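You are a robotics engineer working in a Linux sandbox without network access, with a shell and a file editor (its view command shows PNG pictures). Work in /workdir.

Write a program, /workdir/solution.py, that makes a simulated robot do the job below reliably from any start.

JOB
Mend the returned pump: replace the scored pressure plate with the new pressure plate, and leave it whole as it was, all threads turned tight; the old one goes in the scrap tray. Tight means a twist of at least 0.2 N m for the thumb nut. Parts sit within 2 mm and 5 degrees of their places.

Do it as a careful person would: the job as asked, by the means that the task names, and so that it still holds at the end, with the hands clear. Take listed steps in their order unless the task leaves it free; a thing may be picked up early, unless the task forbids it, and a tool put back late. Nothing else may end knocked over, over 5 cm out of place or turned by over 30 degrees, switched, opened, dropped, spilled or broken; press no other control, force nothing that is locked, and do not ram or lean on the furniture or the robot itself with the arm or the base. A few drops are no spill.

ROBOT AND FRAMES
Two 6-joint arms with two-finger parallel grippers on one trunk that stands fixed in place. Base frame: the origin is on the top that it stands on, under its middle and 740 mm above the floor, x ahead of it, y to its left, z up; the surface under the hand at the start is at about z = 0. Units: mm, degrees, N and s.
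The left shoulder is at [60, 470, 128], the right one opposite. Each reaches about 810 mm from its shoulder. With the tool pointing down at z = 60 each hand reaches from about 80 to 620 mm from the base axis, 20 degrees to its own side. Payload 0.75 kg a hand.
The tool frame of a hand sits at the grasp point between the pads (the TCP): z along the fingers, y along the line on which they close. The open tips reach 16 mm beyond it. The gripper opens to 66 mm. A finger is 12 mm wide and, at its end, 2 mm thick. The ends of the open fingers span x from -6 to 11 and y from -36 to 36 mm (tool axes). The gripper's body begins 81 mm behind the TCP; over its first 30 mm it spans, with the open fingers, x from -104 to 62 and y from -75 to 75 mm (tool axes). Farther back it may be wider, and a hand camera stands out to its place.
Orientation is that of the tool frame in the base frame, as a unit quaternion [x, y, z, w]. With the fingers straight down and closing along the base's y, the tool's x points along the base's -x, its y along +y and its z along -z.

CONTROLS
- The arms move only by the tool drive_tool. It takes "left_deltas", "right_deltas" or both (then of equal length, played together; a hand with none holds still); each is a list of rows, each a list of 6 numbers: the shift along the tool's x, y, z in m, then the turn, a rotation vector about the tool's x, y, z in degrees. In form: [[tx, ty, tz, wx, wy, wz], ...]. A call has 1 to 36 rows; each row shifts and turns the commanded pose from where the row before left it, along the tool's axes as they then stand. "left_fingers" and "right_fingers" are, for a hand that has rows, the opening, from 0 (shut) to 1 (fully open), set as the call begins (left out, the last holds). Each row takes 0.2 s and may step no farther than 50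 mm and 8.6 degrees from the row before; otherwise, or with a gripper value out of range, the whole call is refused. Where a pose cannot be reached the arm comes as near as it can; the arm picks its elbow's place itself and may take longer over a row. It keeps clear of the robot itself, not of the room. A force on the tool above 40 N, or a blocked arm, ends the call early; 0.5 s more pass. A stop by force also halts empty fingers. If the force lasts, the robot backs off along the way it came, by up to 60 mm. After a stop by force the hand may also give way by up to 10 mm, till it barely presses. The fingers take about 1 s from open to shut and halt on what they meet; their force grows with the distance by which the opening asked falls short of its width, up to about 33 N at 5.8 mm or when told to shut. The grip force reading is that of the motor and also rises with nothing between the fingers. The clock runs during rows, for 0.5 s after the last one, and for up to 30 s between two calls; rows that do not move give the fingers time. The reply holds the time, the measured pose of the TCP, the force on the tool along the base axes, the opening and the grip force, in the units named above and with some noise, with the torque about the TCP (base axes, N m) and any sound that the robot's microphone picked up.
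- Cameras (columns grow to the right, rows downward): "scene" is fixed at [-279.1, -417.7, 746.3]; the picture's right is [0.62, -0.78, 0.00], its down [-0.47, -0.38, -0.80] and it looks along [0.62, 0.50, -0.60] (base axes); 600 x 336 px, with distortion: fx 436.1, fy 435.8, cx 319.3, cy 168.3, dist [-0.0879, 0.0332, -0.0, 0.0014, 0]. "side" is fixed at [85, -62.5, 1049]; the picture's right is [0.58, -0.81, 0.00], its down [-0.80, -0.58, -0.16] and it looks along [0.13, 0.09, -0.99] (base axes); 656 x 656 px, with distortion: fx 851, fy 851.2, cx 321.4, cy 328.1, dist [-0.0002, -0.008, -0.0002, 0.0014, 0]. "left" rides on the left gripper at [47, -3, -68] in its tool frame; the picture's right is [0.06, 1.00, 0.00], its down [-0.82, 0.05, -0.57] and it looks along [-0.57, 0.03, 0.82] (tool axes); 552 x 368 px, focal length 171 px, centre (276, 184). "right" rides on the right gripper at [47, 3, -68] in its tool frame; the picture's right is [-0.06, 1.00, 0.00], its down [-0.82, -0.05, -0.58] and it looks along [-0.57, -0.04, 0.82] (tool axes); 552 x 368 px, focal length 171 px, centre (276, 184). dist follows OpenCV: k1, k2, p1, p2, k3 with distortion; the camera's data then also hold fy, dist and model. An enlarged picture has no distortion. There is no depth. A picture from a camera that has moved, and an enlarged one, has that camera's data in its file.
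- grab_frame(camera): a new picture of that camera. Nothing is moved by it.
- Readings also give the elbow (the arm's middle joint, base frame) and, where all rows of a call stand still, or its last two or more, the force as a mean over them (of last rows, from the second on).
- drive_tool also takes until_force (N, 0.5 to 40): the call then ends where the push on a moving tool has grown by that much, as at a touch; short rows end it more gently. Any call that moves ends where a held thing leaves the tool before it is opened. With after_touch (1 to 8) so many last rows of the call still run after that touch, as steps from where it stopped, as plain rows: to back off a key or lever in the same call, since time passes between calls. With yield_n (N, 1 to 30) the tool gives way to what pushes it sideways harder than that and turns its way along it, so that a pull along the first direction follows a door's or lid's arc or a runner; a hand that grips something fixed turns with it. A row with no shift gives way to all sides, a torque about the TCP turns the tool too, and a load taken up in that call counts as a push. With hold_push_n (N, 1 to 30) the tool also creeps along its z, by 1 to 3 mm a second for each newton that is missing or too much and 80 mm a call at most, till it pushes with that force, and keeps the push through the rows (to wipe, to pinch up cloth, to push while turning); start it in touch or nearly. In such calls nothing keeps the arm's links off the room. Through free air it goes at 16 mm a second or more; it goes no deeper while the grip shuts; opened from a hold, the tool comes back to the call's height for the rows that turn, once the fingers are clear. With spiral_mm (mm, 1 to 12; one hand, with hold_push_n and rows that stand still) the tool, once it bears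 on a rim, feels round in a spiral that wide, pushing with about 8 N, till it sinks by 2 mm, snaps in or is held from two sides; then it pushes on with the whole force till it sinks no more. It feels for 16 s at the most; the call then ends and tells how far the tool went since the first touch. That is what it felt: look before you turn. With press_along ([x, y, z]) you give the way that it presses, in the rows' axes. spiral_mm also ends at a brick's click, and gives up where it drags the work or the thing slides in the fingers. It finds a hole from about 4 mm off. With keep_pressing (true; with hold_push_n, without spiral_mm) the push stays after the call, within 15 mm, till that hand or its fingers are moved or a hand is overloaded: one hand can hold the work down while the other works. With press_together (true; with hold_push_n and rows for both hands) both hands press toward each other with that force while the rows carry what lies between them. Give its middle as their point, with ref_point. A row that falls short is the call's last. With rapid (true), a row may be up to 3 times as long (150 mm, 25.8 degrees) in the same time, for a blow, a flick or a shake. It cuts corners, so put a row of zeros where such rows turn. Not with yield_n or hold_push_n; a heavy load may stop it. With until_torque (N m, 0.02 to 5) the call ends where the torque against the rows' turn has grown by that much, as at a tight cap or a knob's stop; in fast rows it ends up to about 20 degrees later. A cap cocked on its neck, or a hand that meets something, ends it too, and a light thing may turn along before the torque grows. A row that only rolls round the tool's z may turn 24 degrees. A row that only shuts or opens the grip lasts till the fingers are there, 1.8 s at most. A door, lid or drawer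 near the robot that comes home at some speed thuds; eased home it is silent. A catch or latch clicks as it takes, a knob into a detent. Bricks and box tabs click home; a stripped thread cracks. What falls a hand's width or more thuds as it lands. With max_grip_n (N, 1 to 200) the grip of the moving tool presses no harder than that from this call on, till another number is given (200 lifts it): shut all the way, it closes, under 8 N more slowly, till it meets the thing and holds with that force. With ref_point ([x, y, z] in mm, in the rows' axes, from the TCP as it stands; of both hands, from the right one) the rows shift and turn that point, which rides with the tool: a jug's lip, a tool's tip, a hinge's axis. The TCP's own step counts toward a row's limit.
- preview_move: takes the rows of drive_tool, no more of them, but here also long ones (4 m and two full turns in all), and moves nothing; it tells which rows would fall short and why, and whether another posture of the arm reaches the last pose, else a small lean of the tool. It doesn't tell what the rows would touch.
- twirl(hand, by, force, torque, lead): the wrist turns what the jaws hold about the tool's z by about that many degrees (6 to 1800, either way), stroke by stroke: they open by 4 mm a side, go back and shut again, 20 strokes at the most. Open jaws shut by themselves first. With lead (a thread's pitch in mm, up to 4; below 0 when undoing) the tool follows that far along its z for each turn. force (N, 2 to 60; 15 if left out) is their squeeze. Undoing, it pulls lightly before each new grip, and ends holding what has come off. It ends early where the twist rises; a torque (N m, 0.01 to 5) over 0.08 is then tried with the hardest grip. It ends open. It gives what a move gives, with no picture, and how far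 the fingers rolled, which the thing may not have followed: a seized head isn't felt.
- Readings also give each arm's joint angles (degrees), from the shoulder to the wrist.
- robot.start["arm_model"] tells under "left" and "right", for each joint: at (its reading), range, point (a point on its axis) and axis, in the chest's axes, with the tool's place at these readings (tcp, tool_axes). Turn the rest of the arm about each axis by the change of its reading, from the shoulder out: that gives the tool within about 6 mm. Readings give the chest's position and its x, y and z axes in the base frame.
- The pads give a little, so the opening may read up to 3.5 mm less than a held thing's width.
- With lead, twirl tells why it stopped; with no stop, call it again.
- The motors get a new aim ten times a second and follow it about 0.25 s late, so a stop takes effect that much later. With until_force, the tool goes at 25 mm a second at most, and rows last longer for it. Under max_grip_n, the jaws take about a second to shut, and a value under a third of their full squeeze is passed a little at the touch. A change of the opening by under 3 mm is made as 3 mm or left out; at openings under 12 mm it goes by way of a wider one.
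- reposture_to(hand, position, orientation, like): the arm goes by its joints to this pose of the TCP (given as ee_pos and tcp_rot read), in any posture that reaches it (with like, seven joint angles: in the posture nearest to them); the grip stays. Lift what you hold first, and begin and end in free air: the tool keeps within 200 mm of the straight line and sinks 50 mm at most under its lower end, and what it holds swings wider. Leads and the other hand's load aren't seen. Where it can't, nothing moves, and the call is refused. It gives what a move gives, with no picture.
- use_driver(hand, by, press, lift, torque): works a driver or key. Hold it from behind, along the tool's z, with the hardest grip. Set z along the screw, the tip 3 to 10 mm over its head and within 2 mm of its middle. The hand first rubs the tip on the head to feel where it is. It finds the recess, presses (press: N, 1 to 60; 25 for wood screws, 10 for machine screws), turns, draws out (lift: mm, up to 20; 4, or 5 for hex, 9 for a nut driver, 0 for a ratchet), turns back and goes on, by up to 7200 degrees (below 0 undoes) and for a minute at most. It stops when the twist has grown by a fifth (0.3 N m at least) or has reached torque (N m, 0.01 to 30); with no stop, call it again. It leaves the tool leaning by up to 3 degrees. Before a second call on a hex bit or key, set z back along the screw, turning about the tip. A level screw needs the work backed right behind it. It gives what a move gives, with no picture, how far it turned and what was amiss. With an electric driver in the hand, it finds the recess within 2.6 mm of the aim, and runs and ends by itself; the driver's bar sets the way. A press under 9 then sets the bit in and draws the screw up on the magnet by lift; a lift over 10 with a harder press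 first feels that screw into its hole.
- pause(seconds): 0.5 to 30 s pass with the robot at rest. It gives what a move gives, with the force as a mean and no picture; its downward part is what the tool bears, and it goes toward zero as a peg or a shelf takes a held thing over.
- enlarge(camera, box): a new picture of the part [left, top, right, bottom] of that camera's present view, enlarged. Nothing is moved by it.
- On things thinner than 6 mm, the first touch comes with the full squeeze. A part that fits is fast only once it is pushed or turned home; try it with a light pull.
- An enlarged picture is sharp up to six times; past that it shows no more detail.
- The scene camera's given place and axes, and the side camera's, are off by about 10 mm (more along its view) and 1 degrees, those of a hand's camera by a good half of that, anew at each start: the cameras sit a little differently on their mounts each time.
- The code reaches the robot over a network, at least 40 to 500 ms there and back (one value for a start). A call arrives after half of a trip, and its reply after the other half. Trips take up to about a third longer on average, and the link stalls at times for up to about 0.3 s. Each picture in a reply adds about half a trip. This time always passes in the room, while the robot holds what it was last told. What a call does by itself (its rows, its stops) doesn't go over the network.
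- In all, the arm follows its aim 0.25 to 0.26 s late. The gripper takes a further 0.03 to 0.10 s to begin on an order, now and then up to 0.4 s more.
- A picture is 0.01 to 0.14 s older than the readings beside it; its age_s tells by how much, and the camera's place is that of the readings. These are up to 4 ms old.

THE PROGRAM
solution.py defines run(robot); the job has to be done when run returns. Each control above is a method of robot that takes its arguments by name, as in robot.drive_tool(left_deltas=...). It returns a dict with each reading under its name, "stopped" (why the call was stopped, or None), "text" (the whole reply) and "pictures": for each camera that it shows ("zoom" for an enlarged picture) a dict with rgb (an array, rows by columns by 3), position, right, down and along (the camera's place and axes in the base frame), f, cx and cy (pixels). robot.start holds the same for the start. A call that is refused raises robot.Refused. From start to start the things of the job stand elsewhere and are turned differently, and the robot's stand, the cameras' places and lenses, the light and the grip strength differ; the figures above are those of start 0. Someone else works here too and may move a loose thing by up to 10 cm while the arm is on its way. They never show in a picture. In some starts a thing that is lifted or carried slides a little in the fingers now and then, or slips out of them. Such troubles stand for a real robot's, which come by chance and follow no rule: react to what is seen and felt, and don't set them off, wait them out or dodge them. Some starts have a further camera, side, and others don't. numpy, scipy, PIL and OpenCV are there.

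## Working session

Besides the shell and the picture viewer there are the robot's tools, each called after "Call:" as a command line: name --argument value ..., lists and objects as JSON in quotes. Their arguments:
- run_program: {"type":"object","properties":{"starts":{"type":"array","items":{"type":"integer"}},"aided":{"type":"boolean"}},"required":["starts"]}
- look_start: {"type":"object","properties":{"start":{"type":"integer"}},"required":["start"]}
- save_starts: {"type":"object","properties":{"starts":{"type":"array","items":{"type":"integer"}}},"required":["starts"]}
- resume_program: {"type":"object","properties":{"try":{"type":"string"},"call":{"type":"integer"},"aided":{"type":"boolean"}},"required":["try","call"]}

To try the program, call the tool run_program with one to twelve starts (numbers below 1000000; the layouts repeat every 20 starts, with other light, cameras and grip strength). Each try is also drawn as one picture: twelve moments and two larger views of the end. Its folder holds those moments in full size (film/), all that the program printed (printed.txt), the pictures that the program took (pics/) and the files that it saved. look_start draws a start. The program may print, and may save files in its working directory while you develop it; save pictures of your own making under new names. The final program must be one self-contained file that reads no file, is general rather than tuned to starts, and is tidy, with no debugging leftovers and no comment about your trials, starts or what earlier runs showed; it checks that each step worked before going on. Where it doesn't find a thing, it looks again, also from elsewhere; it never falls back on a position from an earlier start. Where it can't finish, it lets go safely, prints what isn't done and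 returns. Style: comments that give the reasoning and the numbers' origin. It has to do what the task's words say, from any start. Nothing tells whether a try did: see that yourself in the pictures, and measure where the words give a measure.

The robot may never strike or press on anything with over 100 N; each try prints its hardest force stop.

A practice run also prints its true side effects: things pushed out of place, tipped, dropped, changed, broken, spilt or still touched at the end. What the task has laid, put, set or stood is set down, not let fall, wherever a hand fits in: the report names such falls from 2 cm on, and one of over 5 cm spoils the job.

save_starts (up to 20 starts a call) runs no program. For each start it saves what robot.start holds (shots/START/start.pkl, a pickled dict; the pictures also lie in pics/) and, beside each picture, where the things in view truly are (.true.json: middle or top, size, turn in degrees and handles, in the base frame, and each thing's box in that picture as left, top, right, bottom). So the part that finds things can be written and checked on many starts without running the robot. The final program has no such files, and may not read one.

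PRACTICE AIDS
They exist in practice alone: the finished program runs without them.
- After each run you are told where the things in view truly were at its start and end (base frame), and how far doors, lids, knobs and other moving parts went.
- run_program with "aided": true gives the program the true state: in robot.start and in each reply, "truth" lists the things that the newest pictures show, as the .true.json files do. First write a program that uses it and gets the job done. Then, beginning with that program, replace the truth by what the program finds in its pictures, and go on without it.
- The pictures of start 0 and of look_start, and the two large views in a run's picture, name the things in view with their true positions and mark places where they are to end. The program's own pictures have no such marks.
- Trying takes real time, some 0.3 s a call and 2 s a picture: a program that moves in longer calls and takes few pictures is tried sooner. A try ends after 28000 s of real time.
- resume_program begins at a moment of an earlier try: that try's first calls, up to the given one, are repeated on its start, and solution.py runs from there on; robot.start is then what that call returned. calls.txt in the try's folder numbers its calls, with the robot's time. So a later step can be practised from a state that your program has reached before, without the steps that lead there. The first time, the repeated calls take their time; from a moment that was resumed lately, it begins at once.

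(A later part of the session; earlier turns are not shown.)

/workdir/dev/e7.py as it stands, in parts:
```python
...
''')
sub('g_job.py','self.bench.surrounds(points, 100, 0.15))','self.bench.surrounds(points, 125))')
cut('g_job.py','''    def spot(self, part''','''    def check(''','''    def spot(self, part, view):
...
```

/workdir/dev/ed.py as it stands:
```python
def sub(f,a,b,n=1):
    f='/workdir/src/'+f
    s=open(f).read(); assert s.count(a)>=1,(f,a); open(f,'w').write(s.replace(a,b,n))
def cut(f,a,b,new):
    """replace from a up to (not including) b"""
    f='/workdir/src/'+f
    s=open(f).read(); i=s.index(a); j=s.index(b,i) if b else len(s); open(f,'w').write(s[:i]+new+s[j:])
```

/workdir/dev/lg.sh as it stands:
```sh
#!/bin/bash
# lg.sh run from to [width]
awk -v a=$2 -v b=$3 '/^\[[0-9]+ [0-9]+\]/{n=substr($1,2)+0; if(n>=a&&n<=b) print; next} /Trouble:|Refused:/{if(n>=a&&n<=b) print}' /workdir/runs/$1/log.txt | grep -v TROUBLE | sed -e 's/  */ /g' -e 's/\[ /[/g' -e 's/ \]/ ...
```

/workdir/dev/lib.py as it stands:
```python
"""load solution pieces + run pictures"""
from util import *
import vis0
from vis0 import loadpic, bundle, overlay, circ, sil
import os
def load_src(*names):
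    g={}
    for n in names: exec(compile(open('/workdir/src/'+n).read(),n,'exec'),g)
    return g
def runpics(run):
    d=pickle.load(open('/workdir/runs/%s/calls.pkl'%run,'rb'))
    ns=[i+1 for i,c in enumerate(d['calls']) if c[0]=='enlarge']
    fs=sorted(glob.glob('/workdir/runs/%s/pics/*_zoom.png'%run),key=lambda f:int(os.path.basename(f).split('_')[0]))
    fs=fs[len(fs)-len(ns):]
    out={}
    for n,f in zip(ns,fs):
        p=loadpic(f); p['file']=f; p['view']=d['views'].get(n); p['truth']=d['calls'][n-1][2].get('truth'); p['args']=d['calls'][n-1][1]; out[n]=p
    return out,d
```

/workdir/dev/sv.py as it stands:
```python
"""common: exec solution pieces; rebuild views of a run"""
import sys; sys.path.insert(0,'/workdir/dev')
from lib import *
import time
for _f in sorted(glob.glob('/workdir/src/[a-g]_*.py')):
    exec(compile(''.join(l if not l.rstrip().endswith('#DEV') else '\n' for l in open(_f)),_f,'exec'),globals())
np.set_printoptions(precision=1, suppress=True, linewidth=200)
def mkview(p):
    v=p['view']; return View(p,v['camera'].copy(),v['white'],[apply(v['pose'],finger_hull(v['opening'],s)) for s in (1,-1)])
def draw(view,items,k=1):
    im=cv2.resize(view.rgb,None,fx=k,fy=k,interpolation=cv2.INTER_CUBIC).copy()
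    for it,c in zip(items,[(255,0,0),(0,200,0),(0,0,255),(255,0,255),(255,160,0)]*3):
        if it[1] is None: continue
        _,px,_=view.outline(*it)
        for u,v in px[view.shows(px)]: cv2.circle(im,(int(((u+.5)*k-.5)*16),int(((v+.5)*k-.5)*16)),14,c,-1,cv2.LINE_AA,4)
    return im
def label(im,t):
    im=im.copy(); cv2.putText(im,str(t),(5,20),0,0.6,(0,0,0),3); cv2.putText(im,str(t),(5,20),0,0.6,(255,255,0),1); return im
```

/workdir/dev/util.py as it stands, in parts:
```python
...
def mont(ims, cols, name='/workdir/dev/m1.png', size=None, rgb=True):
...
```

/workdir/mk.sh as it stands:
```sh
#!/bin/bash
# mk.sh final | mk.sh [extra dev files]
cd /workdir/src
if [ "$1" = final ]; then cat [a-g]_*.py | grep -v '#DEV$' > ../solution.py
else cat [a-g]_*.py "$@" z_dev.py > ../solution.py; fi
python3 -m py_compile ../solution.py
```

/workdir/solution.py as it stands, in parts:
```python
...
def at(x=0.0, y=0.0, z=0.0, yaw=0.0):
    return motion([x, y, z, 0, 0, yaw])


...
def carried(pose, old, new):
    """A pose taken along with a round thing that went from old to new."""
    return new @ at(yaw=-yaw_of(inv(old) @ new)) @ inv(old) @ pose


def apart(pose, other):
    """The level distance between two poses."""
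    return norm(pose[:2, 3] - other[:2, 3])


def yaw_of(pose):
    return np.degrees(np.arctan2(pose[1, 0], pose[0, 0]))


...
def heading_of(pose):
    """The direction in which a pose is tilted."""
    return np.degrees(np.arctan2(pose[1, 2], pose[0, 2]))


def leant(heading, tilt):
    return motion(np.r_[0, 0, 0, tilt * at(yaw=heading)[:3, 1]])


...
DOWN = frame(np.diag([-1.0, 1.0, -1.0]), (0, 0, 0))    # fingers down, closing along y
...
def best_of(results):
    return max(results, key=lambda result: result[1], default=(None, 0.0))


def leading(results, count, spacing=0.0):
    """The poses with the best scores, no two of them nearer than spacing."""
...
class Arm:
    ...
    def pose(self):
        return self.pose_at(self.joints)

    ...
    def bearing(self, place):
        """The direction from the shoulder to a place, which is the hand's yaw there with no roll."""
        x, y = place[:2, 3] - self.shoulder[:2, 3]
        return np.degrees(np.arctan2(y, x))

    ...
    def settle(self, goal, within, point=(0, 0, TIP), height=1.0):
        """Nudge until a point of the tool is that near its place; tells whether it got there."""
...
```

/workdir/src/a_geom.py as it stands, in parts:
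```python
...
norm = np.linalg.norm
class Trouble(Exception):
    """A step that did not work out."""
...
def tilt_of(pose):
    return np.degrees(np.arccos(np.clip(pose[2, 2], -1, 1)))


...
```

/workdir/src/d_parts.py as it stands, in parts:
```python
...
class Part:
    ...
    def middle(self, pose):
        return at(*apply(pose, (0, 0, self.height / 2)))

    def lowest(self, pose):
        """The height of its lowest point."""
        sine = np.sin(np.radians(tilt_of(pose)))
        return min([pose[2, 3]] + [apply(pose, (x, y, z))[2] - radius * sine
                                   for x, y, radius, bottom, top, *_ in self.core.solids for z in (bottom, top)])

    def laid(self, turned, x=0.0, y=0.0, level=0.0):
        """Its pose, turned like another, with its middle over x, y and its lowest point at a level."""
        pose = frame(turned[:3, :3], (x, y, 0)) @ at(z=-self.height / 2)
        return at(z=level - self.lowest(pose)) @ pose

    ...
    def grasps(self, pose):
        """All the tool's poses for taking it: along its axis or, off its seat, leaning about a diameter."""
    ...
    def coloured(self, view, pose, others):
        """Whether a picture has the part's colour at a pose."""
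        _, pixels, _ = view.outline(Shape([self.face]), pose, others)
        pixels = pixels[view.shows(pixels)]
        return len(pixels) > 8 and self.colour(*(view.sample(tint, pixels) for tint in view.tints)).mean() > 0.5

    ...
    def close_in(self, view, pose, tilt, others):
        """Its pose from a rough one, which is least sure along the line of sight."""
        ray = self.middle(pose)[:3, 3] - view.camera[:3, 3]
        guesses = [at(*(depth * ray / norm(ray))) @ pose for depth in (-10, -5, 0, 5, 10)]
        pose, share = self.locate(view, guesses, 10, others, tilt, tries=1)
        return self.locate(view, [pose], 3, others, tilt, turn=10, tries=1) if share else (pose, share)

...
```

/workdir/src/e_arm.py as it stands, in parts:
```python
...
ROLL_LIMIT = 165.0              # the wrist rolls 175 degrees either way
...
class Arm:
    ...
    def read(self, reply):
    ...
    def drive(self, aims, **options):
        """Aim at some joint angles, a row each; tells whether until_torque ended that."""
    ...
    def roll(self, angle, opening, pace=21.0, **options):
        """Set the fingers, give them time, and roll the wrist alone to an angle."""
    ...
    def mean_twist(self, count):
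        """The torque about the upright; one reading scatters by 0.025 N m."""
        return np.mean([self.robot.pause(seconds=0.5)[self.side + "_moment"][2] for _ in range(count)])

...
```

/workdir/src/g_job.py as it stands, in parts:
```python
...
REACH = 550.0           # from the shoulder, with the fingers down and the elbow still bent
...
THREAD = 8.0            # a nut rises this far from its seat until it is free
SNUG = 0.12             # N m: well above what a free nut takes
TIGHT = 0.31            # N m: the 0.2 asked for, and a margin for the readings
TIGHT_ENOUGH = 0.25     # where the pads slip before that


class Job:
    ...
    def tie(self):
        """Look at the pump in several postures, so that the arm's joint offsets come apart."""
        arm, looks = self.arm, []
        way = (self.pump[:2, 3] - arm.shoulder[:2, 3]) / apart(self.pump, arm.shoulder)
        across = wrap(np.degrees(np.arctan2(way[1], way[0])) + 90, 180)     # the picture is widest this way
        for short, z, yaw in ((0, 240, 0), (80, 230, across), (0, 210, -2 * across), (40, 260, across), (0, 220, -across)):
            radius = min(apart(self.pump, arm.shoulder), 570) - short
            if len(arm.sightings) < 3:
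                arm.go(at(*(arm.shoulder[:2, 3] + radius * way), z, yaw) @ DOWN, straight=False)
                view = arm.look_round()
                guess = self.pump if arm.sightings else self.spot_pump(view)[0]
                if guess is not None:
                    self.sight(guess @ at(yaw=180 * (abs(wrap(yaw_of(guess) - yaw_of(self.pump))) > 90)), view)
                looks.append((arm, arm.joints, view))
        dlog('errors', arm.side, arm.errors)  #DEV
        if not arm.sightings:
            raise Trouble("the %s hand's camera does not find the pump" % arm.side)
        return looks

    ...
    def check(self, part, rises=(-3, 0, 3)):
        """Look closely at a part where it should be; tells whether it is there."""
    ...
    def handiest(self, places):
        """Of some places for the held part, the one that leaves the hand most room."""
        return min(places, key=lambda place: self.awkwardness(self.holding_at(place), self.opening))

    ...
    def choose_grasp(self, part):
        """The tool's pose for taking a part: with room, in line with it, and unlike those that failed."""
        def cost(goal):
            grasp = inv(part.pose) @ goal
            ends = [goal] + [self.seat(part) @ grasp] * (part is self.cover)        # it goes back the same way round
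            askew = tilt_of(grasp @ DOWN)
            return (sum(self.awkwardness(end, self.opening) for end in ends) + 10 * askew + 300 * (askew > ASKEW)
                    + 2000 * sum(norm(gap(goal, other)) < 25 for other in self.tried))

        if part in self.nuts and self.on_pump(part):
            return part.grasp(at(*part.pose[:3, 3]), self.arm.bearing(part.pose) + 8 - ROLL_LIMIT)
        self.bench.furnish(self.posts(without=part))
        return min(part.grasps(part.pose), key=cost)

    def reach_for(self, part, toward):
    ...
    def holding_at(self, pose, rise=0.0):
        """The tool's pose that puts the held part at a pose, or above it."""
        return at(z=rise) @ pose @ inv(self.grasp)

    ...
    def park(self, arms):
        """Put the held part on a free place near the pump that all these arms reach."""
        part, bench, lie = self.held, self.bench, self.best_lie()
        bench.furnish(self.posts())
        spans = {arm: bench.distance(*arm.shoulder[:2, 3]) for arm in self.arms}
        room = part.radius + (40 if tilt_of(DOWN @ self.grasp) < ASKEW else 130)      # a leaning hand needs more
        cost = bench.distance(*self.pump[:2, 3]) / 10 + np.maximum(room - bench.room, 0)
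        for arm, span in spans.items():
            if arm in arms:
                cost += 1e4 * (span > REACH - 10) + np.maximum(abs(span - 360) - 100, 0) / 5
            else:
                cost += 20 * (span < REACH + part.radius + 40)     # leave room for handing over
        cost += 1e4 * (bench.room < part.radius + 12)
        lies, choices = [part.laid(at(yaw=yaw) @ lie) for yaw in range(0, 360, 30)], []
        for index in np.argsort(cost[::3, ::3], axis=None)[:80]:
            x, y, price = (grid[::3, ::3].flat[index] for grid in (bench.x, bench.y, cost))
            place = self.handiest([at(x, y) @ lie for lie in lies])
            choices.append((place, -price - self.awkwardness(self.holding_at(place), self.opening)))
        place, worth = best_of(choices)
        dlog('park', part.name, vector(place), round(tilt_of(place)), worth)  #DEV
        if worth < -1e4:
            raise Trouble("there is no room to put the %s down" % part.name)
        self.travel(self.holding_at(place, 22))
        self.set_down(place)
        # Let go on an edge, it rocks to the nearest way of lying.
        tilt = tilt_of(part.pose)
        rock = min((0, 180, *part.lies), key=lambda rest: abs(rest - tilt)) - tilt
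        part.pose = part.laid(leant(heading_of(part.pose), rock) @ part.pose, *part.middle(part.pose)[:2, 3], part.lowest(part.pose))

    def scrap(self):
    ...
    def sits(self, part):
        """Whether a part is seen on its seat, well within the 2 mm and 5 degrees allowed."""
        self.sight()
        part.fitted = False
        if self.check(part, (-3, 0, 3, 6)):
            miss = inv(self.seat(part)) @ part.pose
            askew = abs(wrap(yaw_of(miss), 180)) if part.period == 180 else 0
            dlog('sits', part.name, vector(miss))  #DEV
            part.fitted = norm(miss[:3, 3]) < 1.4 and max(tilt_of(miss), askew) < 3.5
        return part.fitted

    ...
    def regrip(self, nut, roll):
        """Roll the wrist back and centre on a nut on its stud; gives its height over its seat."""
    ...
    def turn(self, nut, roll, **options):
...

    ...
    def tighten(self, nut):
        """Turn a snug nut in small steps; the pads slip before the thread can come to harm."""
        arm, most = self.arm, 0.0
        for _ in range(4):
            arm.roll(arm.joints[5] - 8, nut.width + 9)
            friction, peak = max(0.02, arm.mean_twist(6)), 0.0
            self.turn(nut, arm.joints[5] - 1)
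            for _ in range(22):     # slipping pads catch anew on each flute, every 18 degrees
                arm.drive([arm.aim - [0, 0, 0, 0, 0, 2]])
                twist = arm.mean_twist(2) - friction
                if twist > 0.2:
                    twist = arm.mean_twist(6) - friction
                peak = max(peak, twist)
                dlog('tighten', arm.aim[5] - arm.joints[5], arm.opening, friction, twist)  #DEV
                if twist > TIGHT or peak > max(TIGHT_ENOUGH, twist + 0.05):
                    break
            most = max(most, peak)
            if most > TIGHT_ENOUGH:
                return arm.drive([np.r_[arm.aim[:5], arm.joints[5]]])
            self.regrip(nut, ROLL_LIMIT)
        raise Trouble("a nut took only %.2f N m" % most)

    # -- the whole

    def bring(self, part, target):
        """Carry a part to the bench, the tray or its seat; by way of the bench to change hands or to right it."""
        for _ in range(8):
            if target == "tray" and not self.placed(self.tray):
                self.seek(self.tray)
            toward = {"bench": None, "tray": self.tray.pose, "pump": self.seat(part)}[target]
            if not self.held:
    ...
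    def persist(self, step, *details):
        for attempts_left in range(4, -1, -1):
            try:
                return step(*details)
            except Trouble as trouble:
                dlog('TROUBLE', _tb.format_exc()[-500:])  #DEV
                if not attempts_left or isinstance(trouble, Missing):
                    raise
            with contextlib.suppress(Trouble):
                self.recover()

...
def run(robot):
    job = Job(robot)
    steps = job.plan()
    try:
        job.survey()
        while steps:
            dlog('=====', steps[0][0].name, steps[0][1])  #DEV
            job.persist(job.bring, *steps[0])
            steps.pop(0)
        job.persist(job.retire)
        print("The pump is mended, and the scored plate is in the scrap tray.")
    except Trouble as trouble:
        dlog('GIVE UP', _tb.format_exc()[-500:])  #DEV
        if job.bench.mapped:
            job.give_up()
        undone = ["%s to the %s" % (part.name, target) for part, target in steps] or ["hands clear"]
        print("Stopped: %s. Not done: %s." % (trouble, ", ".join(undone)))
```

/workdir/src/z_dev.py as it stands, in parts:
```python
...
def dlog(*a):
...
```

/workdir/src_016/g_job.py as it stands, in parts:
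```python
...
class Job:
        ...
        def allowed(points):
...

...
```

```bash
cd /workdir/dev; ./lg.sh 018_start60 80 160 130 | grep -v "settle\|TROUB\|Trouble\|travel\|sight"; python3 - <<'EOF'
import re,glob
P=[]
for f in glob.glob('/workdir/runs/01[3478]*/log.txt'):
    P+=[(float(a),float(b),float(c.split()[-1])) for a,b,c in re.findall(r'\] pull ([\d.-]+) ([\d.-]+) \[(.*?)\]',open(f).read())]
import numpy as np
P=np.array(P); print(np.histogram(P[:,1],np.arange(-1,9.1,.5)))
print(sorted(map(tuple,P[(P[:,1]>2.2)&(P[:,1]<5.2)].round(1).tolist()),key=lambda r:r[1]))
print(np.percentile(P[P[:,1]>5.2,0],[0,5,50,100]),np.percentile(P[P[:,1]<2.2,0],[0,50,95,100]))
EOF
```

```text
82 check thumb nut 82 0.74 [-0.2 -0.1 1 0.1 -0.3 -7.2] T:[0.3 -0.1 0.1] z121 y109 t0
84 turn False 164.7 24.2 [-0.7 0.4 11.5]
89 check thumb nut 89 0.77 [-0.3 -0.2 1 0 -0.2 -1.5] T:[0 -0.3 0.1] z122 y79 t0
91 turn False 164.5 24.5 [-0.9 0.6 5.7]
92 pull 6.92 3.77 [1 -0.8 -3.3]
94 >> drive_tool {} stopped in row 5 (left hand): the held thing left the tool; the commanded pose is now the measured one []
99 [(0.62, np.float64(11.7), 1, 114), (0.62, np.float64(11.5), 1, 114), (0.5, np.float64(3.1), 22, 109), (0.51, np.float64(3.3), 2
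99 spot thumb nut 99 0.62 [332.6 130.1 122.5] 1 T:[0.3 0.5 -0.5] z123 y52 t0
102 [(0.7, np.float64(28.1), 0, 115), (0.7, np.float64(28.3), 0, 115), (0.7, np.float64(28.3), 0, 115)]
102 spot thumb nut 102 0.7 [332.2 129.5 123.] 0 T:[-0.1 -0.1 -0.] z123 y52 t0
107 check thumb nut 107 0.78 [0.3 -0.1 0.2 -0.1 -0.3 0.1] T:[0.2 -0.2 0.2] z123 y52 t0
110 check thumb nut 110 0.76 [0.1 -0.1 -0.1 0 -0.2 -0.2] T:[0.2 -0.3 0.1] z123 y52 t0
112 >> drive_tool {'left_fingers': 0} stopped in row 16 (left hand): the held thing left the tool; the commanded pose is now the m
119 check thumb nut 119 0.76 [-0.1 0.1 -0.1 0 0.1 0.1] T:[0.1 -0.2 0.] z123 y52 t0
122 check thumb nut 122 0.75 [0.1 -0.1 -0.3 0 -0.1 -0.] T:[0.3 -0.3 -0.3] z123 y52 t0
125 >> drive_tool {'left_fingers': 0} stopped in row 16 (left hand): the held thing left the tool; the commanded pose is now the m
132 check thumb nut 132 0.77 [-0.1 0.2 0.4 0 0.1 0.1] T:[0.2 -0.2 0.1] z123 y52 t0
135 check thumb nut 135 0.74 [-0.1 0.1 -0.1 0.1 -0.2 -0.1] T:[0.1 -0.1 -0.] z123 y52 t0
139 >> drive_tool {'left_fingers': 0} stopped in row 9 (left hand): the held thing left the tool; the commanded pose is now the me
145 check thumb nut 145 0.79 [0 -0.1 -0.1 0.1 0.1 -6.3] T:[0.2 -0.2 0.9] z122 y10 t0
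148 check thumb nut 148 0.75 [-0.1 -0.1 -0.1 0.1 -0.1 -0.1] T:[0 -0.3 0.8] z122 y10 t0
151 turn False 164.8 24.5 [-0.1 0 5.3]
152 pull 7.59 5.28 [0.9 0 -3.7]
155 measure thumb nut 155 0.76 24.5 [-0.3 -0.3 0.2 0.5 0.5 -3.3] [0.3 0 18.9 0.6 0.3 113.6] T:[0.1 0.1 0.4] z138 y-29 t0
155 park thumb nut [255 215 0 0 0 -113.6] 0 -55.81
158 measure thumb nut 158 0.77 24.5 [0.1 0 -0.1 0 0.1 -0.1] [0.3 0 19.1 0.7 0.3 113.6] T:[0 -1.6 -1.1] z31 y-141 t0
(array([ 0,  0,  5,  5,  0,  1,  1,  3,  6,  6, 19, 11, 14, 13,  9,  5,  7,
        1,  2,  3]), array([-1. , -0.5,  0. ,  0.5,  1. ,  1.5,  2. ,  2.5,  3. ,  3.5,  4. ,
        4.5,  5. ,  5.5,  6. ,  6.5,  7. ,  7.5,  8. ,  8.5,  9. ]))
[(7.5, 2.3, -3.2), (7.2, 2.5, -3.3), (7.1, 2.8, -2.4), (7.1, 2.9, -3.4), (7.1, 3.0, -3.2), (7.1, 3.1, -3.3), (7.3, 3.2, -1.3), (7.2, 3.4, -3.9), (7.2, 3.4, -4.1), (7.1, 3.5, -3.1), (7.4, 3.5, -3.8), (7.4, 3.6, -3.4), (7.2, 3.7, -4.0), (7.5, 3.7, -3.0), (6.9, 3.8, -3.3), (7.2, 3.9, -3.6), (7.3, 4.0, -4.0), (7.9, 4.0, -2.6), (7.1, 4.1, -3.2), (7.2, 4.1, -3.9), (7.4, 4.2, -3.0), (7.7, 4.2, -2.5), (6.4, 4.2, -3.6), (8.0, 4.2, -3.8), (6.9, 4.2, -3.0), (6.8, 4.3, -3.8), (6.9, 4.3, -2.8), (7.5, 4.4, -3.7), (7.6, 4.4, -4.6), (7.0, 4.4, -3.2), (7.2, 4.4, -3.4), (7.3, 4.4, -4.5), (7.2, 4.4, -2.0), (7.4, 4.4, -4.6), (7.0, 4.5, -2.7), (8.2, 4.6, -1.8), (7.3, 4.6, -1.7), (6.9, 4.6, -3.4), (6.8, 4.6, -3.8), (7.5, 4.7, -4.3), (6.8, 4.7, -2.6), (7.4, 4.8, -3.2), (7.3, 5.0, -4.5), (7.3, 5.0, -3.4), (7.3, 5.0, -3.2), (8.0, 5.0, -2.7), (7.2, 5.1, -1.7), (6.9, 5.1, -2.8), (6.8, 5.1, -3.2), (7.0, 5.1, -3.6), (8.0, 5.2, -1.8), (7.2, 5.2, -3.3)]
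[6.46 6.78 7.23 8.05] [6.26  6.35  7.085 7.2  ]
```

```bash
cd /workdir/dev; cat > e9.py <<'EOF'
from ed import *
sub('g_job.py','''            part.fitted = norm(miss[:3, 3]) < 1.4 and max(tilt_of(miss), askew) < 3.5
''','''            # Height shows least well; a part that has caught on a dowel or the boss stands 7 mm high or more.
            part.fitted = norm(miss[:2, 3]) < 1.4 and abs(miss[2, 3]) < 2.5 and max(tilt_of(miss), askew) < 3.5
''')
sub('g_job.py','''TIGHT = 0.31            # N m: the 0.2 asked for, and a margin for the readings
TIGHT_ENOUGH = 0.25     # where the pads slip before that
''','''TIGHT = 0.3             # N m: the 0.2 asked for, and half as much again for the readings' errors
TIGHT_ENOUGH = 0.24     # will do if the pads slip before that in grip after grip
''')
cut('g_job.py','''        arm, most = self.arm, 0.0
        for _ in range(4):''','''    # -- the whole''','''        arm, most = self.arm, 0.0
        for grip in range(8):
            arm.roll(arm.joints[5] - 8, nut.width + 9)
            friction, peak = max(0.02, arm.mean_twist(6)), 0.0
            self.turn(nut, arm.joints[5] - 1)
            for _ in range(22):     # slipping pads catch anew on each flute, every 18 degrees
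                arm.drive([arm.aim - [0, 0, 0, 0, 0, 2]])
                twist = arm.mean_twist(2) - friction
                if twist > 0.22:
                    twist = arm.mean_twist(6) - friction
                peak = max(peak, twist)
                dlog('tighten', arm.aim[5] - arm.joints[5], arm.opening, friction, twist)  #DEV
                if twist > TIGHT:
                    break
            most = max(most, peak)
            if most > (TIGHT if grip < 3 else TIGHT_ENOUGH):
                arm.drive([np.r_[arm.aim[:5], arm.joints[5]]])
                return
            self.regrip(nut, ROLL_LIMIT)
        raise Trouble("a nut took only %.2f N m" % most)

''')
sub('g_job.py','''            friction, peak = max(0.02, arm.mean_twist(6)), 0.0
''','''            friction = max(0.02, arm.mean_twist(6))     # what the wrist reads when it turns nothing
''')
sub('g_job.py','''                peak = max(peak, twist)
''','''                most = max(most, twist)
''')
sub('g_job.py','''            most = max(most, peak)
''','')
sub('g_job.py','range(4, -1, -1)','range(7, -1, -1)')
EOF
python3 e9.py; cd ..; ./mk.sh final; awk 'length>120{print FILENAME": "$0}' src/[a-g]_*.py | grep -v '#DEV'
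```

```text
src/d_parts.py:         slid = [(pose, score) for pose, score in slid if allowed(self.middle(pose)[:3, 3]) and self.coloured(view, pose, ())]
src/d_parts.py:         return best_of([self.close_in(view, pose, 8 if tilt else 1, others) for pose in leading(slid, 3, self.radius / 2)])
src/g_job.py:         for short, z, yaw in ((0, 240, 0), (80, 230, across), (0, 210, -2 * across), (40, 260, across), (0, 220, -across)):
src/g_job.py:         stations = [] if part.pose is None else [at(*part.pose[:2, 3], 175 + part.height, yaw) for yaw in (0, 90, -90, 180)]
src/g_job.py:             beyond = [max(0, apart(pose, arm.shoulder) - REACH) for pose in (place, place if toward is None else toward)]
src/g_job.py:             if self.check(part) and apart(part.pose, expected) < 5 and arm.settle(carried(goal, expected, part.pose), 0.7):
src/g_job.py:         part.pose = part.laid(leant(heading_of(part.pose), rock) @ part.pose, *part.middle(part.pose)[:2, 3], part.lowest(part.pose))
src/g_job.py:             return seat @ at(z=THREAD, yaw=self.arm.bearing(seat) + ROLL_LIMIT - 15 - yaw_of(self.holding_at(seat) @ DOWN))
src/g_job.py:         return self.handiest([seat @ at(yaw=turn) for turn in range(0, 360, {self.cover: 360, self.new: 180}.get(part, 30))])
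```

```bash
cd /workdir/dev; cat > e10.py <<'EOF'
from ed import *
sub('d_parts.py','''        slid = [(pose, score) for pose, score in slid if allowed(self.middle(pose)[:3, 3]) and self.coloured(view, pose, ())]
        return best_of([self.close_in(view, pose, 8 if tilt else 1, others) for pose in leading(slid, 3, self.radius / 2)])
''','''        found = leading([(pose, score) for pose, score in slid
                         if allowed(self.middle(pose)[:3, 3]) and self.coloured(view, pose, ())], 3, self.radius / 2)
        return best_of([self.close_in(view, pose, 8 if tilt else 1, others) for pose in found])
''')
sub('g_job.py','''        for short, z, yaw in ((0, 240, 0), (80, 230, across), (0, 210, -2 * across), (40, 260, across), (0, 220, -across)):
''','''        for short, z, turns in ((0, 240, 0), (80, 230, 1), (0, 210, -2), (40, 260, 1), (0, 220, -1)):
''')
sub('g_job.py','radius * way), z, yaw) @ DOWN','radius * way), z, turns * across) @ DOWN')
sub('g_job.py','''        stations = [] if part.pose is None else [at(*part.pose[:2, 3], 175 + part.height, yaw) for yaw in (0, 90, -90, 180)]
''','''        stations = [at(*part.pose[:2, 3], 175 + part.height, yaw) for yaw in (0, 90, -90, 180) if part.pose is not None]
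''')
sub('g_job.py','''            beyond = [max(0, apart(pose, arm.shoulder) - REACH) for pose in (place, place if toward is None else toward)]
            return beyond[0], beyond[1], arm is not self.arm
''','''            beyond = [max(0, apart(pose, arm.shoulder) - REACH) for pose in (place, toward) if pose is not None]
            return beyond, arm is not self.arm
''')
sub('g_job.py','''            if self.check(part) and apart(part.pose, expected) < 5 and arm.settle(carried(goal, expected, part.pose), 0.7):
''','''            still_there = self.check(part) and apart(part.pose, expected) < 5
            if still_there and arm.settle(carried(goal, expected, part.pose), 0.7):
''')
sub('g_job.py','''        rock = min((0, 180, *part.lies), key=lambda rest: abs(rest - tilt)) - tilt
        part.pose = part.laid(leant(heading_of(part.pose), rock) @ part.pose, *part.middle(part.pose)[:2, 3], part.lowest(part.pose))
''','''        rock = leant(heading_of(part.pose), min((0, 180, *part.lies), key=lambda rest: abs(rest - tilt)) - tilt)
        part.pose = part.laid(rock @ part.pose, *part.middle(part.pose)[:2, 3], part.lowest(part.pose))
''')
sub('g_job.py','''            return seat @ at(z=THREAD, yaw=self.arm.bearing(seat) + ROLL_LIMIT - 15 - yaw_of(self.holding_at(seat) @ DOWN))
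''','''            yaw = self.arm.bearing(seat) + ROLL_LIMIT - 15
            return seat @ at(z=THREAD, yaw=yaw - yaw_of(self.holding_at(seat) @ DOWN))
''')
sub('g_job.py','''        return self.handiest([seat @ at(yaw=turn) for turn in range(0, 360, {self.cover: 360, self.new: 180}.get(part, 30))])
''','''        step = {self.cover: 360, self.new: 180}.get(part, 30)       # the plate fits its dowels either way round
        return self.handiest([seat @ at(yaw=turn) for turn in range(0, 360, step)])
''')
sub('g_job.py','''        return min(part.grasps(part.pose), key=cost)
''','''        grasps = part.grasps(part.pose)
        if not grasps:
            part.lost = True
            raise Trouble("the %s cannot be taken as it seems to lie" % part.name)
        return min(grasps, key=cost)
''')
sub('g_job.py','''    except Trouble as trouble:
        dlog('GIVE UP\'''','''    except (Trouble, robot.Refused) as trouble:
        dlog('GIVE UP\'''')
EOF
python3 e10.py; cd ..; ./mk.sh final; awk 'length>120' solution.py; grep -n "dlog\|dtruth\|dmap\|_tb\|dfound\|\.n\b" solution.py; python3 - <<'EOF'
import ast,re
s=open('/workdir/solution.py').read(); t=ast.parse(s)
names=[n.name for n in ast.walk(t) if isinstance(n,(ast.FunctionDef,ast.ClassDef))]+[x.id for n in t.body if isinstance(n,ast.Assign) for x in ast.walk(n.targets[0]) if isinstance(x,ast.Name)]
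print('unused',[n for n in names if len(re.findall(r'\b%s\b'%n,s))<2])
EOF
cp -r src src_019; ./mk.sh
```

```text
unused ['__add__']
```

```bash
cd /workdir; ./mk.sh final; md5sum solution.py; tail -22 solution.py
```

```text
b01dff6ac6c05c30a5336658fce40da9  solution.py
    def plan(self):
        """The leaflet's order: nuts, cover, ring, spring and plate come off, and go back the other way round."""
        outer = self.nuts + [self.cover, self.ring, self.spring]
        return ([(part, "bench") for part in outer] + [(self.old, "tray"), (self.new, "pump")]
                + [(part, "pump") for part in outer[::-1]])


def run(robot):
    job = Job(robot)
    steps = job.plan()
    try:
        job.survey()
        while steps:
            job.persist(job.bring, *steps[0])
            steps.pop(0)
        job.persist(job.retire)
        print("The pump is mended, and the scored plate is in the scrap tray.")
    except (Trouble, robot.Refused) as trouble:
        if job.bench.mapped:
            job.give_up()
        undone = ["%s to the %s" % (part.name, target) for part, target in steps] or ["hands clear"]
        print("Stopped: %s. Not done: %s." % (trouble, ", ".join(undone)))
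```

Call:
run_program --starts '[61,62,63,64,66,67,68,69,70,71,72,73]'

```text
start 61: the program ran to its end; ended at 1250 s after 823 calls; force stops 0; side effects: none; picture: runs/019_start61/film.png
truly, at the start (base frame, mm): new pressure plate middle [144.0, -186.0, 15.0], turned -94.0 degrees; pump cover middle [315.0, 50.0, 97.0], turned -90.0 degrees; thumb nut middle [315.0, 102.0, 115.0], turned -90.0 degrees; thumb nut middle [315.0, -2.0, 115.0], turned -90.0 degrees; scrap top [370.0, -240.0, 4.0], turned -90.0 degrees; scrap tray middle [370.0, -240.0, 14.0], turned -90.0 degrees; leaflet middle [550.0, 62.0, 133.0], turned -99.0 degrees
truly, at the end (base frame, mm): new pressure plate middle [315.0, 50.0, 81.0], turned -90.0 degrees; pump cover middle [315.0, 50.0, 97.0], turned -90.0 degrees; thumb nut middle [315.0, 102.0, 115.0], turned -2.0 degrees; thumb nut middle [315.0, -2.0, 115.0], turned -9.0 degrees; scored pressure plate middle [378.0, -239.0, 19.0], turned -34.0 degrees; scrap top [371.0, -240.0, 4.0], turned -90.0 degrees; scrap tray middle [371.0, -240.0, 14.0], turned -90.0 degrees
The pump is mended, and the scored plate is in the scrap tray.

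start 62: the program ran to its end; ended at 1815 s after 1121 calls; force stops 0; side effects: none; picture: runs/019_start62/film.png
truly, at the start (base frame, mm): new pressure plate middle [188.0, -16.0, 15.0], turned 76.0 degrees; pump cover middle [315.0, 100.0, 97.0], turned -90.0 degrees; thumb nut middle [315.0, 152.0, 115.0], turned -90.0 degrees; thumb nut middle [315.0, 48.0, 115.0], turned -90.0 degrees; scrap top [370.0, -190.0, 4.0], turned -90.0 degrees; leaflet middle [562.0, 173.0, 133.0], turned -93.0 degrees; scrap tray middle [370.0, -190.0, 14.0], turned -90.0 degrees
truly, at the end (base frame, mm): new pressure plate middle [315.0, 100.0, 81.0], turned 90.0 degrees; pump cover middle [315.0, 100.0, 97.0], turned -90.0 degrees; thumb nut middle [315.0, 152.0, 115.0], turned 11.0 degrees; thumb nut middle [315.0, 48.0, 115.0], turned -81.0 degrees; scored pressure plate middle [371.0, -190.0, 19.0], turned 168.0 degrees; scrap top [370.0, -189.0, 4.0], turned -90.0 degrees; scrap tray middle [370.0, -189.0, 14.0], turned -90.0 degrees
The pump is mended, and the scored plate is in the scrap tray.

start 63: the program ran to its end; ended at 557 s after 228 calls; force stops 0; side effects: none; picture: runs/019_start63/film.png
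truly, at the start (base frame, mm): new pressure plate middle [158.0, 26.0, 15.0], turned -27.0 degrees; pump cover middle [315.0, 50.0, 97.0], turned -90.0 degrees; thumb nut middle [315.0, 102.0, 115.0], turned -90.0 degrees; thumb nut middle [315.0, -2.0, 115.0], turned -90.0 degrees; scrap top [370.0, -240.0, 4.0], turned -90.0 degrees; scrap tray middle [370.0, -240.0, 14.0], turned -90.0 degrees; leaflet middle [520.0, 116.0, 133.0], turned -75.0 degrees
truly, at the end (base frame, mm): new pressure plate middle [158.0, 26.0, 15.0], turned -27.0 degrees; pump cover middle [315.0, 50.0, 97.0], turned -90.0 degrees; thumb nut middle [230.0, 180.0, 8.0], turned -64.0 degrees; thumb nut middle [308.0, 18.0, 120.0], turned 20.0 degrees; scrap top [370.0, -240.0, 4.0], turned -90.0 degrees; scrap tray middle [370.0, -240.0, 14.0], turned -90.0 degrees
Stopped: the thumb nut cannot be taken as it seems to lie. Not done: thumb nut to the bench, cover to the bench, backing ring to the bench, plate spring to the bench, scored plate to the tray, new plate to the pump, plate spring to the pump, backing ring to the pump, cover to the pump, thumb nut to the pump, thumb nut to the pump.

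start 64: the program ran to its end; ended at 1521 s after 937 calls; force stops 0; side effects: none; picture: runs/019_start64/film.png
truly, at the start (base frame, mm): new pressure plate middle [127.0, 76.0, 15.0], turned 106.0 degrees; pump cover middle [315.0, 150.0, 97.0], turned -90.0 degrees; thumb nut middle [315.0, 202.0, 115.0], turned -90.0 degrees; thumb nut middle [315.0, 98.0, 115.0], turned -90.0 degrees; scrap top [370.0, -140.0, 4.0], turned -90.0 degrees; leaflet middle [509.0, 197.0, 133.0], turned -88.0 degrees; scrap tray middle [370.0, -140.0, 14.0], turned -90.0 degrees
truly, at the end (base frame, mm): new pressure plate middle [315.0, 150.0, 81.0], turned 90.0 degrees; pump cover middle [315.0, 150.0, 97.0], turned -90.0 degrees; thumb nut middle [315.0, 202.0, 115.0], turned 4.0 degrees; thumb nut middle [315.0, 98.0, 115.0], turned -6.0 degrees; scored pressure plate middle [380.0, -141.0, 19.0], turned -103.0 degrees; scrap top [371.0, -139.0, 4.0], turned -90.0 degrees; scrap tray middle [371.0, -139.0, 14.0], turned -90.0 degrees; leaflet middle [509.0, 197.0, 133.0], turned -88.0 degrees
The pump is mended, and the scored plate is in the scrap tray.

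start 66: the program ran to its end; ended at 1948 s after 1022 calls; force stops 0; side effects: none; picture: runs/019_start66/film.png
truly, at the start (base frame, mm): new pressure plate middle [261.0, -124.0, 15.0], turned -8.0 degrees; pump cover middle [165.0, 0.0, 97.0], turned -90.0 degrees; thumb nut middle [165.0, 52.0, 115.0], turned -90.0 degrees; thumb nut middle [165.0, -52.0, 115.0], turned -90.0 degrees; scrap top [220.0, -290.0, 4.0], turned -90.0 degrees; leaflet middle [480.0, -58.0, 133.0], turned -104.0 degrees; scrap tray middle [220.0, -290.0, 14.0], turned -90.0 degrees; low stacking crate middle [510.0, -490.0, 55.0], turned -91.0 degrees
truly, at the end (base frame, mm): new pressure plate middle [165.0, 0.0, 81.0], turned -90.0 degrees; pump cover middle [165.0, 0.0, 97.0], turned -90.0 degrees; thumb nut middle [165.0, 52.0, 115.0], turned 3.0 degrees; thumb nut middle [165.0, -52.0, 115.0], turned -44.0 degrees; scored pressure plate middle [220.0, -289.0, 19.0], turned -148.0 degrees; scrap top [221.0, -289.0, 4.0], turned -90.0 degrees; scrap tray middle [221.0, -289.0, 14.0], turned -90.0 degrees; low stacking crate middle [510.0, -490.0, 55.0], turned -91.0 degrees; low stacking crate middle [510.0, 490.0, 55.0], turned -90.0 degrees
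The pump is mended, and the scored plate is in the scrap tray.

start 67: the program ran to its end; ended at 1812 s after 1171 calls; force stops 0; side effects: none; picture: runs/019_start67/film.png
truly, at the start (base frame, mm): new pressure plate middle [178.0, -71.0, 15.0], turned -33.0 degrees; pump cover middle [265.0, 100.0, 97.0], turned -90.0 degrees; thumb nut middle [265.0, 152.0, 115.0], turned -90.0 degrees; thumb nut middle [265.0, 48.0, 115.0], turned -90.0 degrees; scrap top [320.0, -190.0, 4.0], turned -90.0 degrees; leaflet middle [472.0, 147.0, 133.0], turned -75.0 degrees; scrap tray middle [320.0, -190.0, 14.0], turned -90.0 degrees; low stacking crate middle [610.0, -390.0, 55.0], turned -91.0 degrees
truly, at the end (base frame, mm): new pressure plate middle [265.0, 100.0, 81.0], turned -90.0 degrees; pump cover middle [265.0, 100.0, 97.0], turned -90.0 degrees; thumb nut middle [265.0, 152.0, 115.0], turned 7.0 degrees; thumb nut middle [265.0, 48.0, 115.0], turned 1.0 degrees; scored pressure plate middle [321.0, -190.0, 19.0], turned -148.0 degrees; scrap top [320.0, -189.0, 4.0], turned -90.0 degrees; scrap tray middle [320.0, -189.0, 14.0], turned -90.0 degrees; leaflet middle [472.0, 147.0, 133.0], turned -75.0 degrees; low stacking crate middle [610.0, -390.0, 55.0], turned -91.0 degrees
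The pump is mended, and the scored plate is in the scrap tray.

start 68: the program ran to its end; ended at 1494 s after 967 calls; force stops 0; side effects: none; picture: runs/019_start68/film.png
truly, at the start (base frame, mm): new pressure plate middle [119.0, 120.0, 15.0], turned 159.0 degrees; pump cover middle [265.0, 150.0, 97.0], turned -90.0 degrees; thumb nut middle [265.0, 202.0, 115.0], turned -90.0 degrees; thumb nut middle [265.0, 98.0, 115.0], turned -90.0 degrees; scrap top [273.0, -62.0, 4.0], turned -70.0 degrees; leaflet middle [562.0, 111.0, 133.0], turned -100.0 degrees; low stacking crate middle [610.0, -340.0, 55.0], turned -91.0 degrees
truly, at the end (base frame, mm): new pressure plate middle [265.0, 150.0, 81.0], turned 90.0 degrees; pump cover middle [265.0, 149.0, 97.0], turned -90.0 degrees; thumb nut middle [265.0, 202.0, 115.0], turned 0.0 degrees; thumb nut middle [265.0, 98.0, 115.0], turned -12.0 degrees; scored pressure plate middle [273.0, -61.0, 19.0], turned 151.0 degrees; scrap top [273.0, -61.0, 4.0], turned -70.0 degrees
The pump is mended, and the scored plate is in the scrap tray.

start 69: the program ran to its end; ended at 1276 s after 856 calls; force stops 0; side effects: none; picture: runs/019_start69/film.png
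truly, at the start (base frame, mm): new pressure plate middle [98.0, 124.0, 15.0], turned 119.0 degrees; pump cover middle [315.0, 150.0, 97.0], turned -90.0 degrees; thumb nut middle [315.0, 202.0, 115.0], turned -90.0 degrees; thumb nut middle [315.0, 98.0, 115.0], turned -90.0 degrees; scrap top [370.0, -140.0, 4.0], turned -90.0 degrees; leaflet middle [610.0, 97.0, 133.0], turned -98.0 degrees
truly, at the end (base frame, mm): new pressure plate middle [315.0, 150.0, 81.0], turned 90.0 degrees; pump cover middle [316.0, 150.0, 97.0], turned -90.0 degrees; thumb nut middle [315.0, 202.0, 115.0], turned 10.0 degrees; thumb nut middle [315.0, 98.0, 115.0], turned -2.0 degrees; scored pressure plate middle [372.0, -139.0, 19.0], turned 41.0 degrees; scrap top [370.0, -139.0, 4.0], turned -90.0 degrees
The pump is mended, and the scored plate is in the scrap tray.

start 70: the program ran to its end; ended at 1749 s after 1023 calls; force stops 0; side effects: none; picture: runs/019_start70/film.png
truly, at the start (base frame, mm): new pressure plate middle [398.0, -77.0, 15.0], turned 142.0 degrees; pump cover middle [315.0, 50.0, 97.0], turned -90.0 degrees; thumb nut middle [315.0, 102.0, 115.0], turned -90.0 degrees; thumb nut middle [315.0, -2.0, 115.0], turned -90.0 degrees; scrap top [370.0, -240.0, 4.0], turned -90.0 degrees; scrap tray middle [370.0, -240.0, 14.0], turned -90.0 degrees; leaflet middle [606.0, 65.0, 133.0], turned -104.0 degrees
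truly, at the end (base frame, mm): new pressure plate middle [315.0, 50.0, 81.0], turned -90.0 degrees; pump cover middle [315.0, 50.0, 97.0], turned -90.0 degrees; thumb nut middle [315.0, 102.0, 115.0], turned -11.0 degrees; thumb nut middle [315.0, -2.0, 115.0], turned 0.0 degrees; scored pressure plate middle [370.0, -239.0, 19.0], turned -147.0 degrees; scrap top [370.0, -240.0, 4.0], turned -90.0 degrees; scrap tray middle [370.0, -240.0, 14.0], turned -90.0 degrees
The pump is mended, and the scored plate is in the scrap tray.

start 71: the program ran to its end; ended at 1605 s after 915 calls; force stops 0; side effects: none; picture: runs/019_start71/film.png
truly, at the start (base frame, mm): new pressure plate middle [140.0, 16.0, 15.0], turned -127.0 degrees; pump cover middle [215.0, 150.0, 97.0], turned -90.0 degrees; thumb nut middle [215.0, 202.0, 115.0], turned -90.0 degrees; thumb nut middle [215.0, 98.0, 115.0], turned -90.0 degrees; scrap top [270.0, -140.0, 4.0], turned -90.0 degrees; low stacking crate middle [560.0, 640.0, 55.0], turned -90.0 degrees; leaflet middle [501.0, 148.0, 133.0], turned -98.0 degrees; low stacking crate middle [560.0, -340.0, 55.0], turned -91.0 degrees
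truly, at the end (base frame, mm): new pressure plate middle [215.0, 150.0, 81.0], turned -90.0 degrees; pump cover middle [215.0, 150.0, 97.0], turned -90.0 degrees; thumb nut middle [215.0, 202.0, 115.0], turned 11.0 degrees; thumb nut middle [215.0, 98.0, 115.0], turned -107.0 degrees; scored pressure plate middle [279.0, -140.0, 19.0], turned -32.0 degrees; scrap top [270.0, -139.0, 4.0], turned -90.0 degrees; scrap tray middle [270.0, -139.0, 14.0], turned -90.0 degrees; leaflet middle [503.0, 147.0, 133.0], turned -98.0 degrees; low stacking crate middle [560.0, -340.0, 55.0], turned -91.0 degrees
The pump is mended, and the scored plate is in the scrap tray.

start 72: the program ran to its end; ended at 1746 s after 989 calls; force stops 0; side effects: none; picture: runs/019_start72/film.png
truly, at the start (base frame, mm): new pressure plate middle [309.0, 172.0, 15.0], turned -119.0 degrees; pump cover middle [265.0, 50.0, 97.0], turned -90.0 degrees; thumb nut middle [265.0, 102.0, 115.0], turned -90.0 degrees; thumb nut middle [265.0, -2.0, 115.0], turned -90.0 degrees; scrap top [207.0, -159.0, 4.0], turned -55.0 degrees; scrap tray middle [207.0, -159.0, 14.0], turned -55.0 degrees; leaflet middle [521.0, 82.0, 133.0], turned -87.0 degrees
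truly, at the end (base frame, mm): new pressure plate middle [265.0, 50.0, 81.0], turned -90.0 degrees; pump cover middle [265.0, 50.0, 97.0], turned -90.0 degrees; thumb nut middle [265.0, 102.0, 115.0], turned -163.0 degrees; thumb nut middle [265.0, -2.0, 115.0], turned -153.0 degrees; scored pressure plate middle [207.0, -157.0, 19.0], turned 152.0 degrees; scrap top [207.0, -159.0, 4.0], turned -55.0 degrees; scrap tray middle [207.0, -159.0, 14.0], turned -55.0 degrees; low stacking crate middle [610.0, -440.0, 55.0], turned -91.0 degrees
The pump is mended, and the scored plate is in the scrap tray.

start 73: the program ran to its end; ended at 1625 s after 1153 calls; force stops 0; side effects: none; picture: runs/019_start73/film.png
truly, at the start (base frame, mm): new pressure plate middle [158.0, 117.0, 15.0], turned 145.0 degrees; pump cover middle [315.0, 100.0, 97.0], turned -90.0 degrees; thumb nut middle [315.0, 152.0, 115.0], turned -90.0 degrees; thumb nut middle [315.0, 48.0, 115.0], turned -90.0 degrees; scrap top [332.0, -55.0, 4.0], turned 90.0 degrees; leaflet middle [580.0, 67.0, 133.0], turned -82.0 degrees; scrap tray middle [332.0, -55.0, 14.0], turned 90.0 degrees
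truly, at the end (base frame, mm): new pressure plate middle [315.0, 100.0, 81.0], turned 90.0 degrees; pump cover middle [315.0, 100.0, 97.0], turned -90.0 degrees; thumb nut middle [315.0, 152.0, 115.0], turned -23.0 degrees; thumb nut middle [315.0, 48.0, 115.0], turned 0.0 degrees; scored pressure plate middle [333.0, -55.0, 19.0], turned -134.0 degrees; scrap top [332.0, -55.0, 4.0], turned 90.0 degrees
The pump is mended, and the scored plate is in the scrap tray.
```

```bash
cd /workdir/runs/019_start63; ls; ls pics | tail -22 | tr '\n' ' '; grep -n "left the tool" calls.txt | cut -c1-200 | head -3; sed -n '165,168p' calls.txt | cut -c1-200; cd /workdir/dev; python3 - <<'EOF'
from sv import *
fs=sorted(glob.glob('/workdir/runs/019_start63/pics/*.png'))[-6:]
mont([label(cv2.imread(f)[:,:,::-1],f[-14:]) for f in fs[3:]],3)
EOF
```

```text
calls.txt
film
film.png
pics
printed.txt
solution.py
239_zoom.json 239_zoom.png 240_zoom.json 240_zoom.png 245_zoom.json 245_zoom.png 248_zoom.json 248_zoom.png 249_zoom.json 249_zoom.png 254_zoom.json 254_zoom.png 256_zoom.json 256_zoom.png 257_zoom.json 257_zoom.png 263_zoom.json 263_zoom.png 265_zoom.json 265_zoom.png 266_zoom.json 266_zoom.png 165 370.7 s enlarge
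166 377.5 s drive_tool
167 383.1 s drive_tool
168 383.3 s enlarge
```

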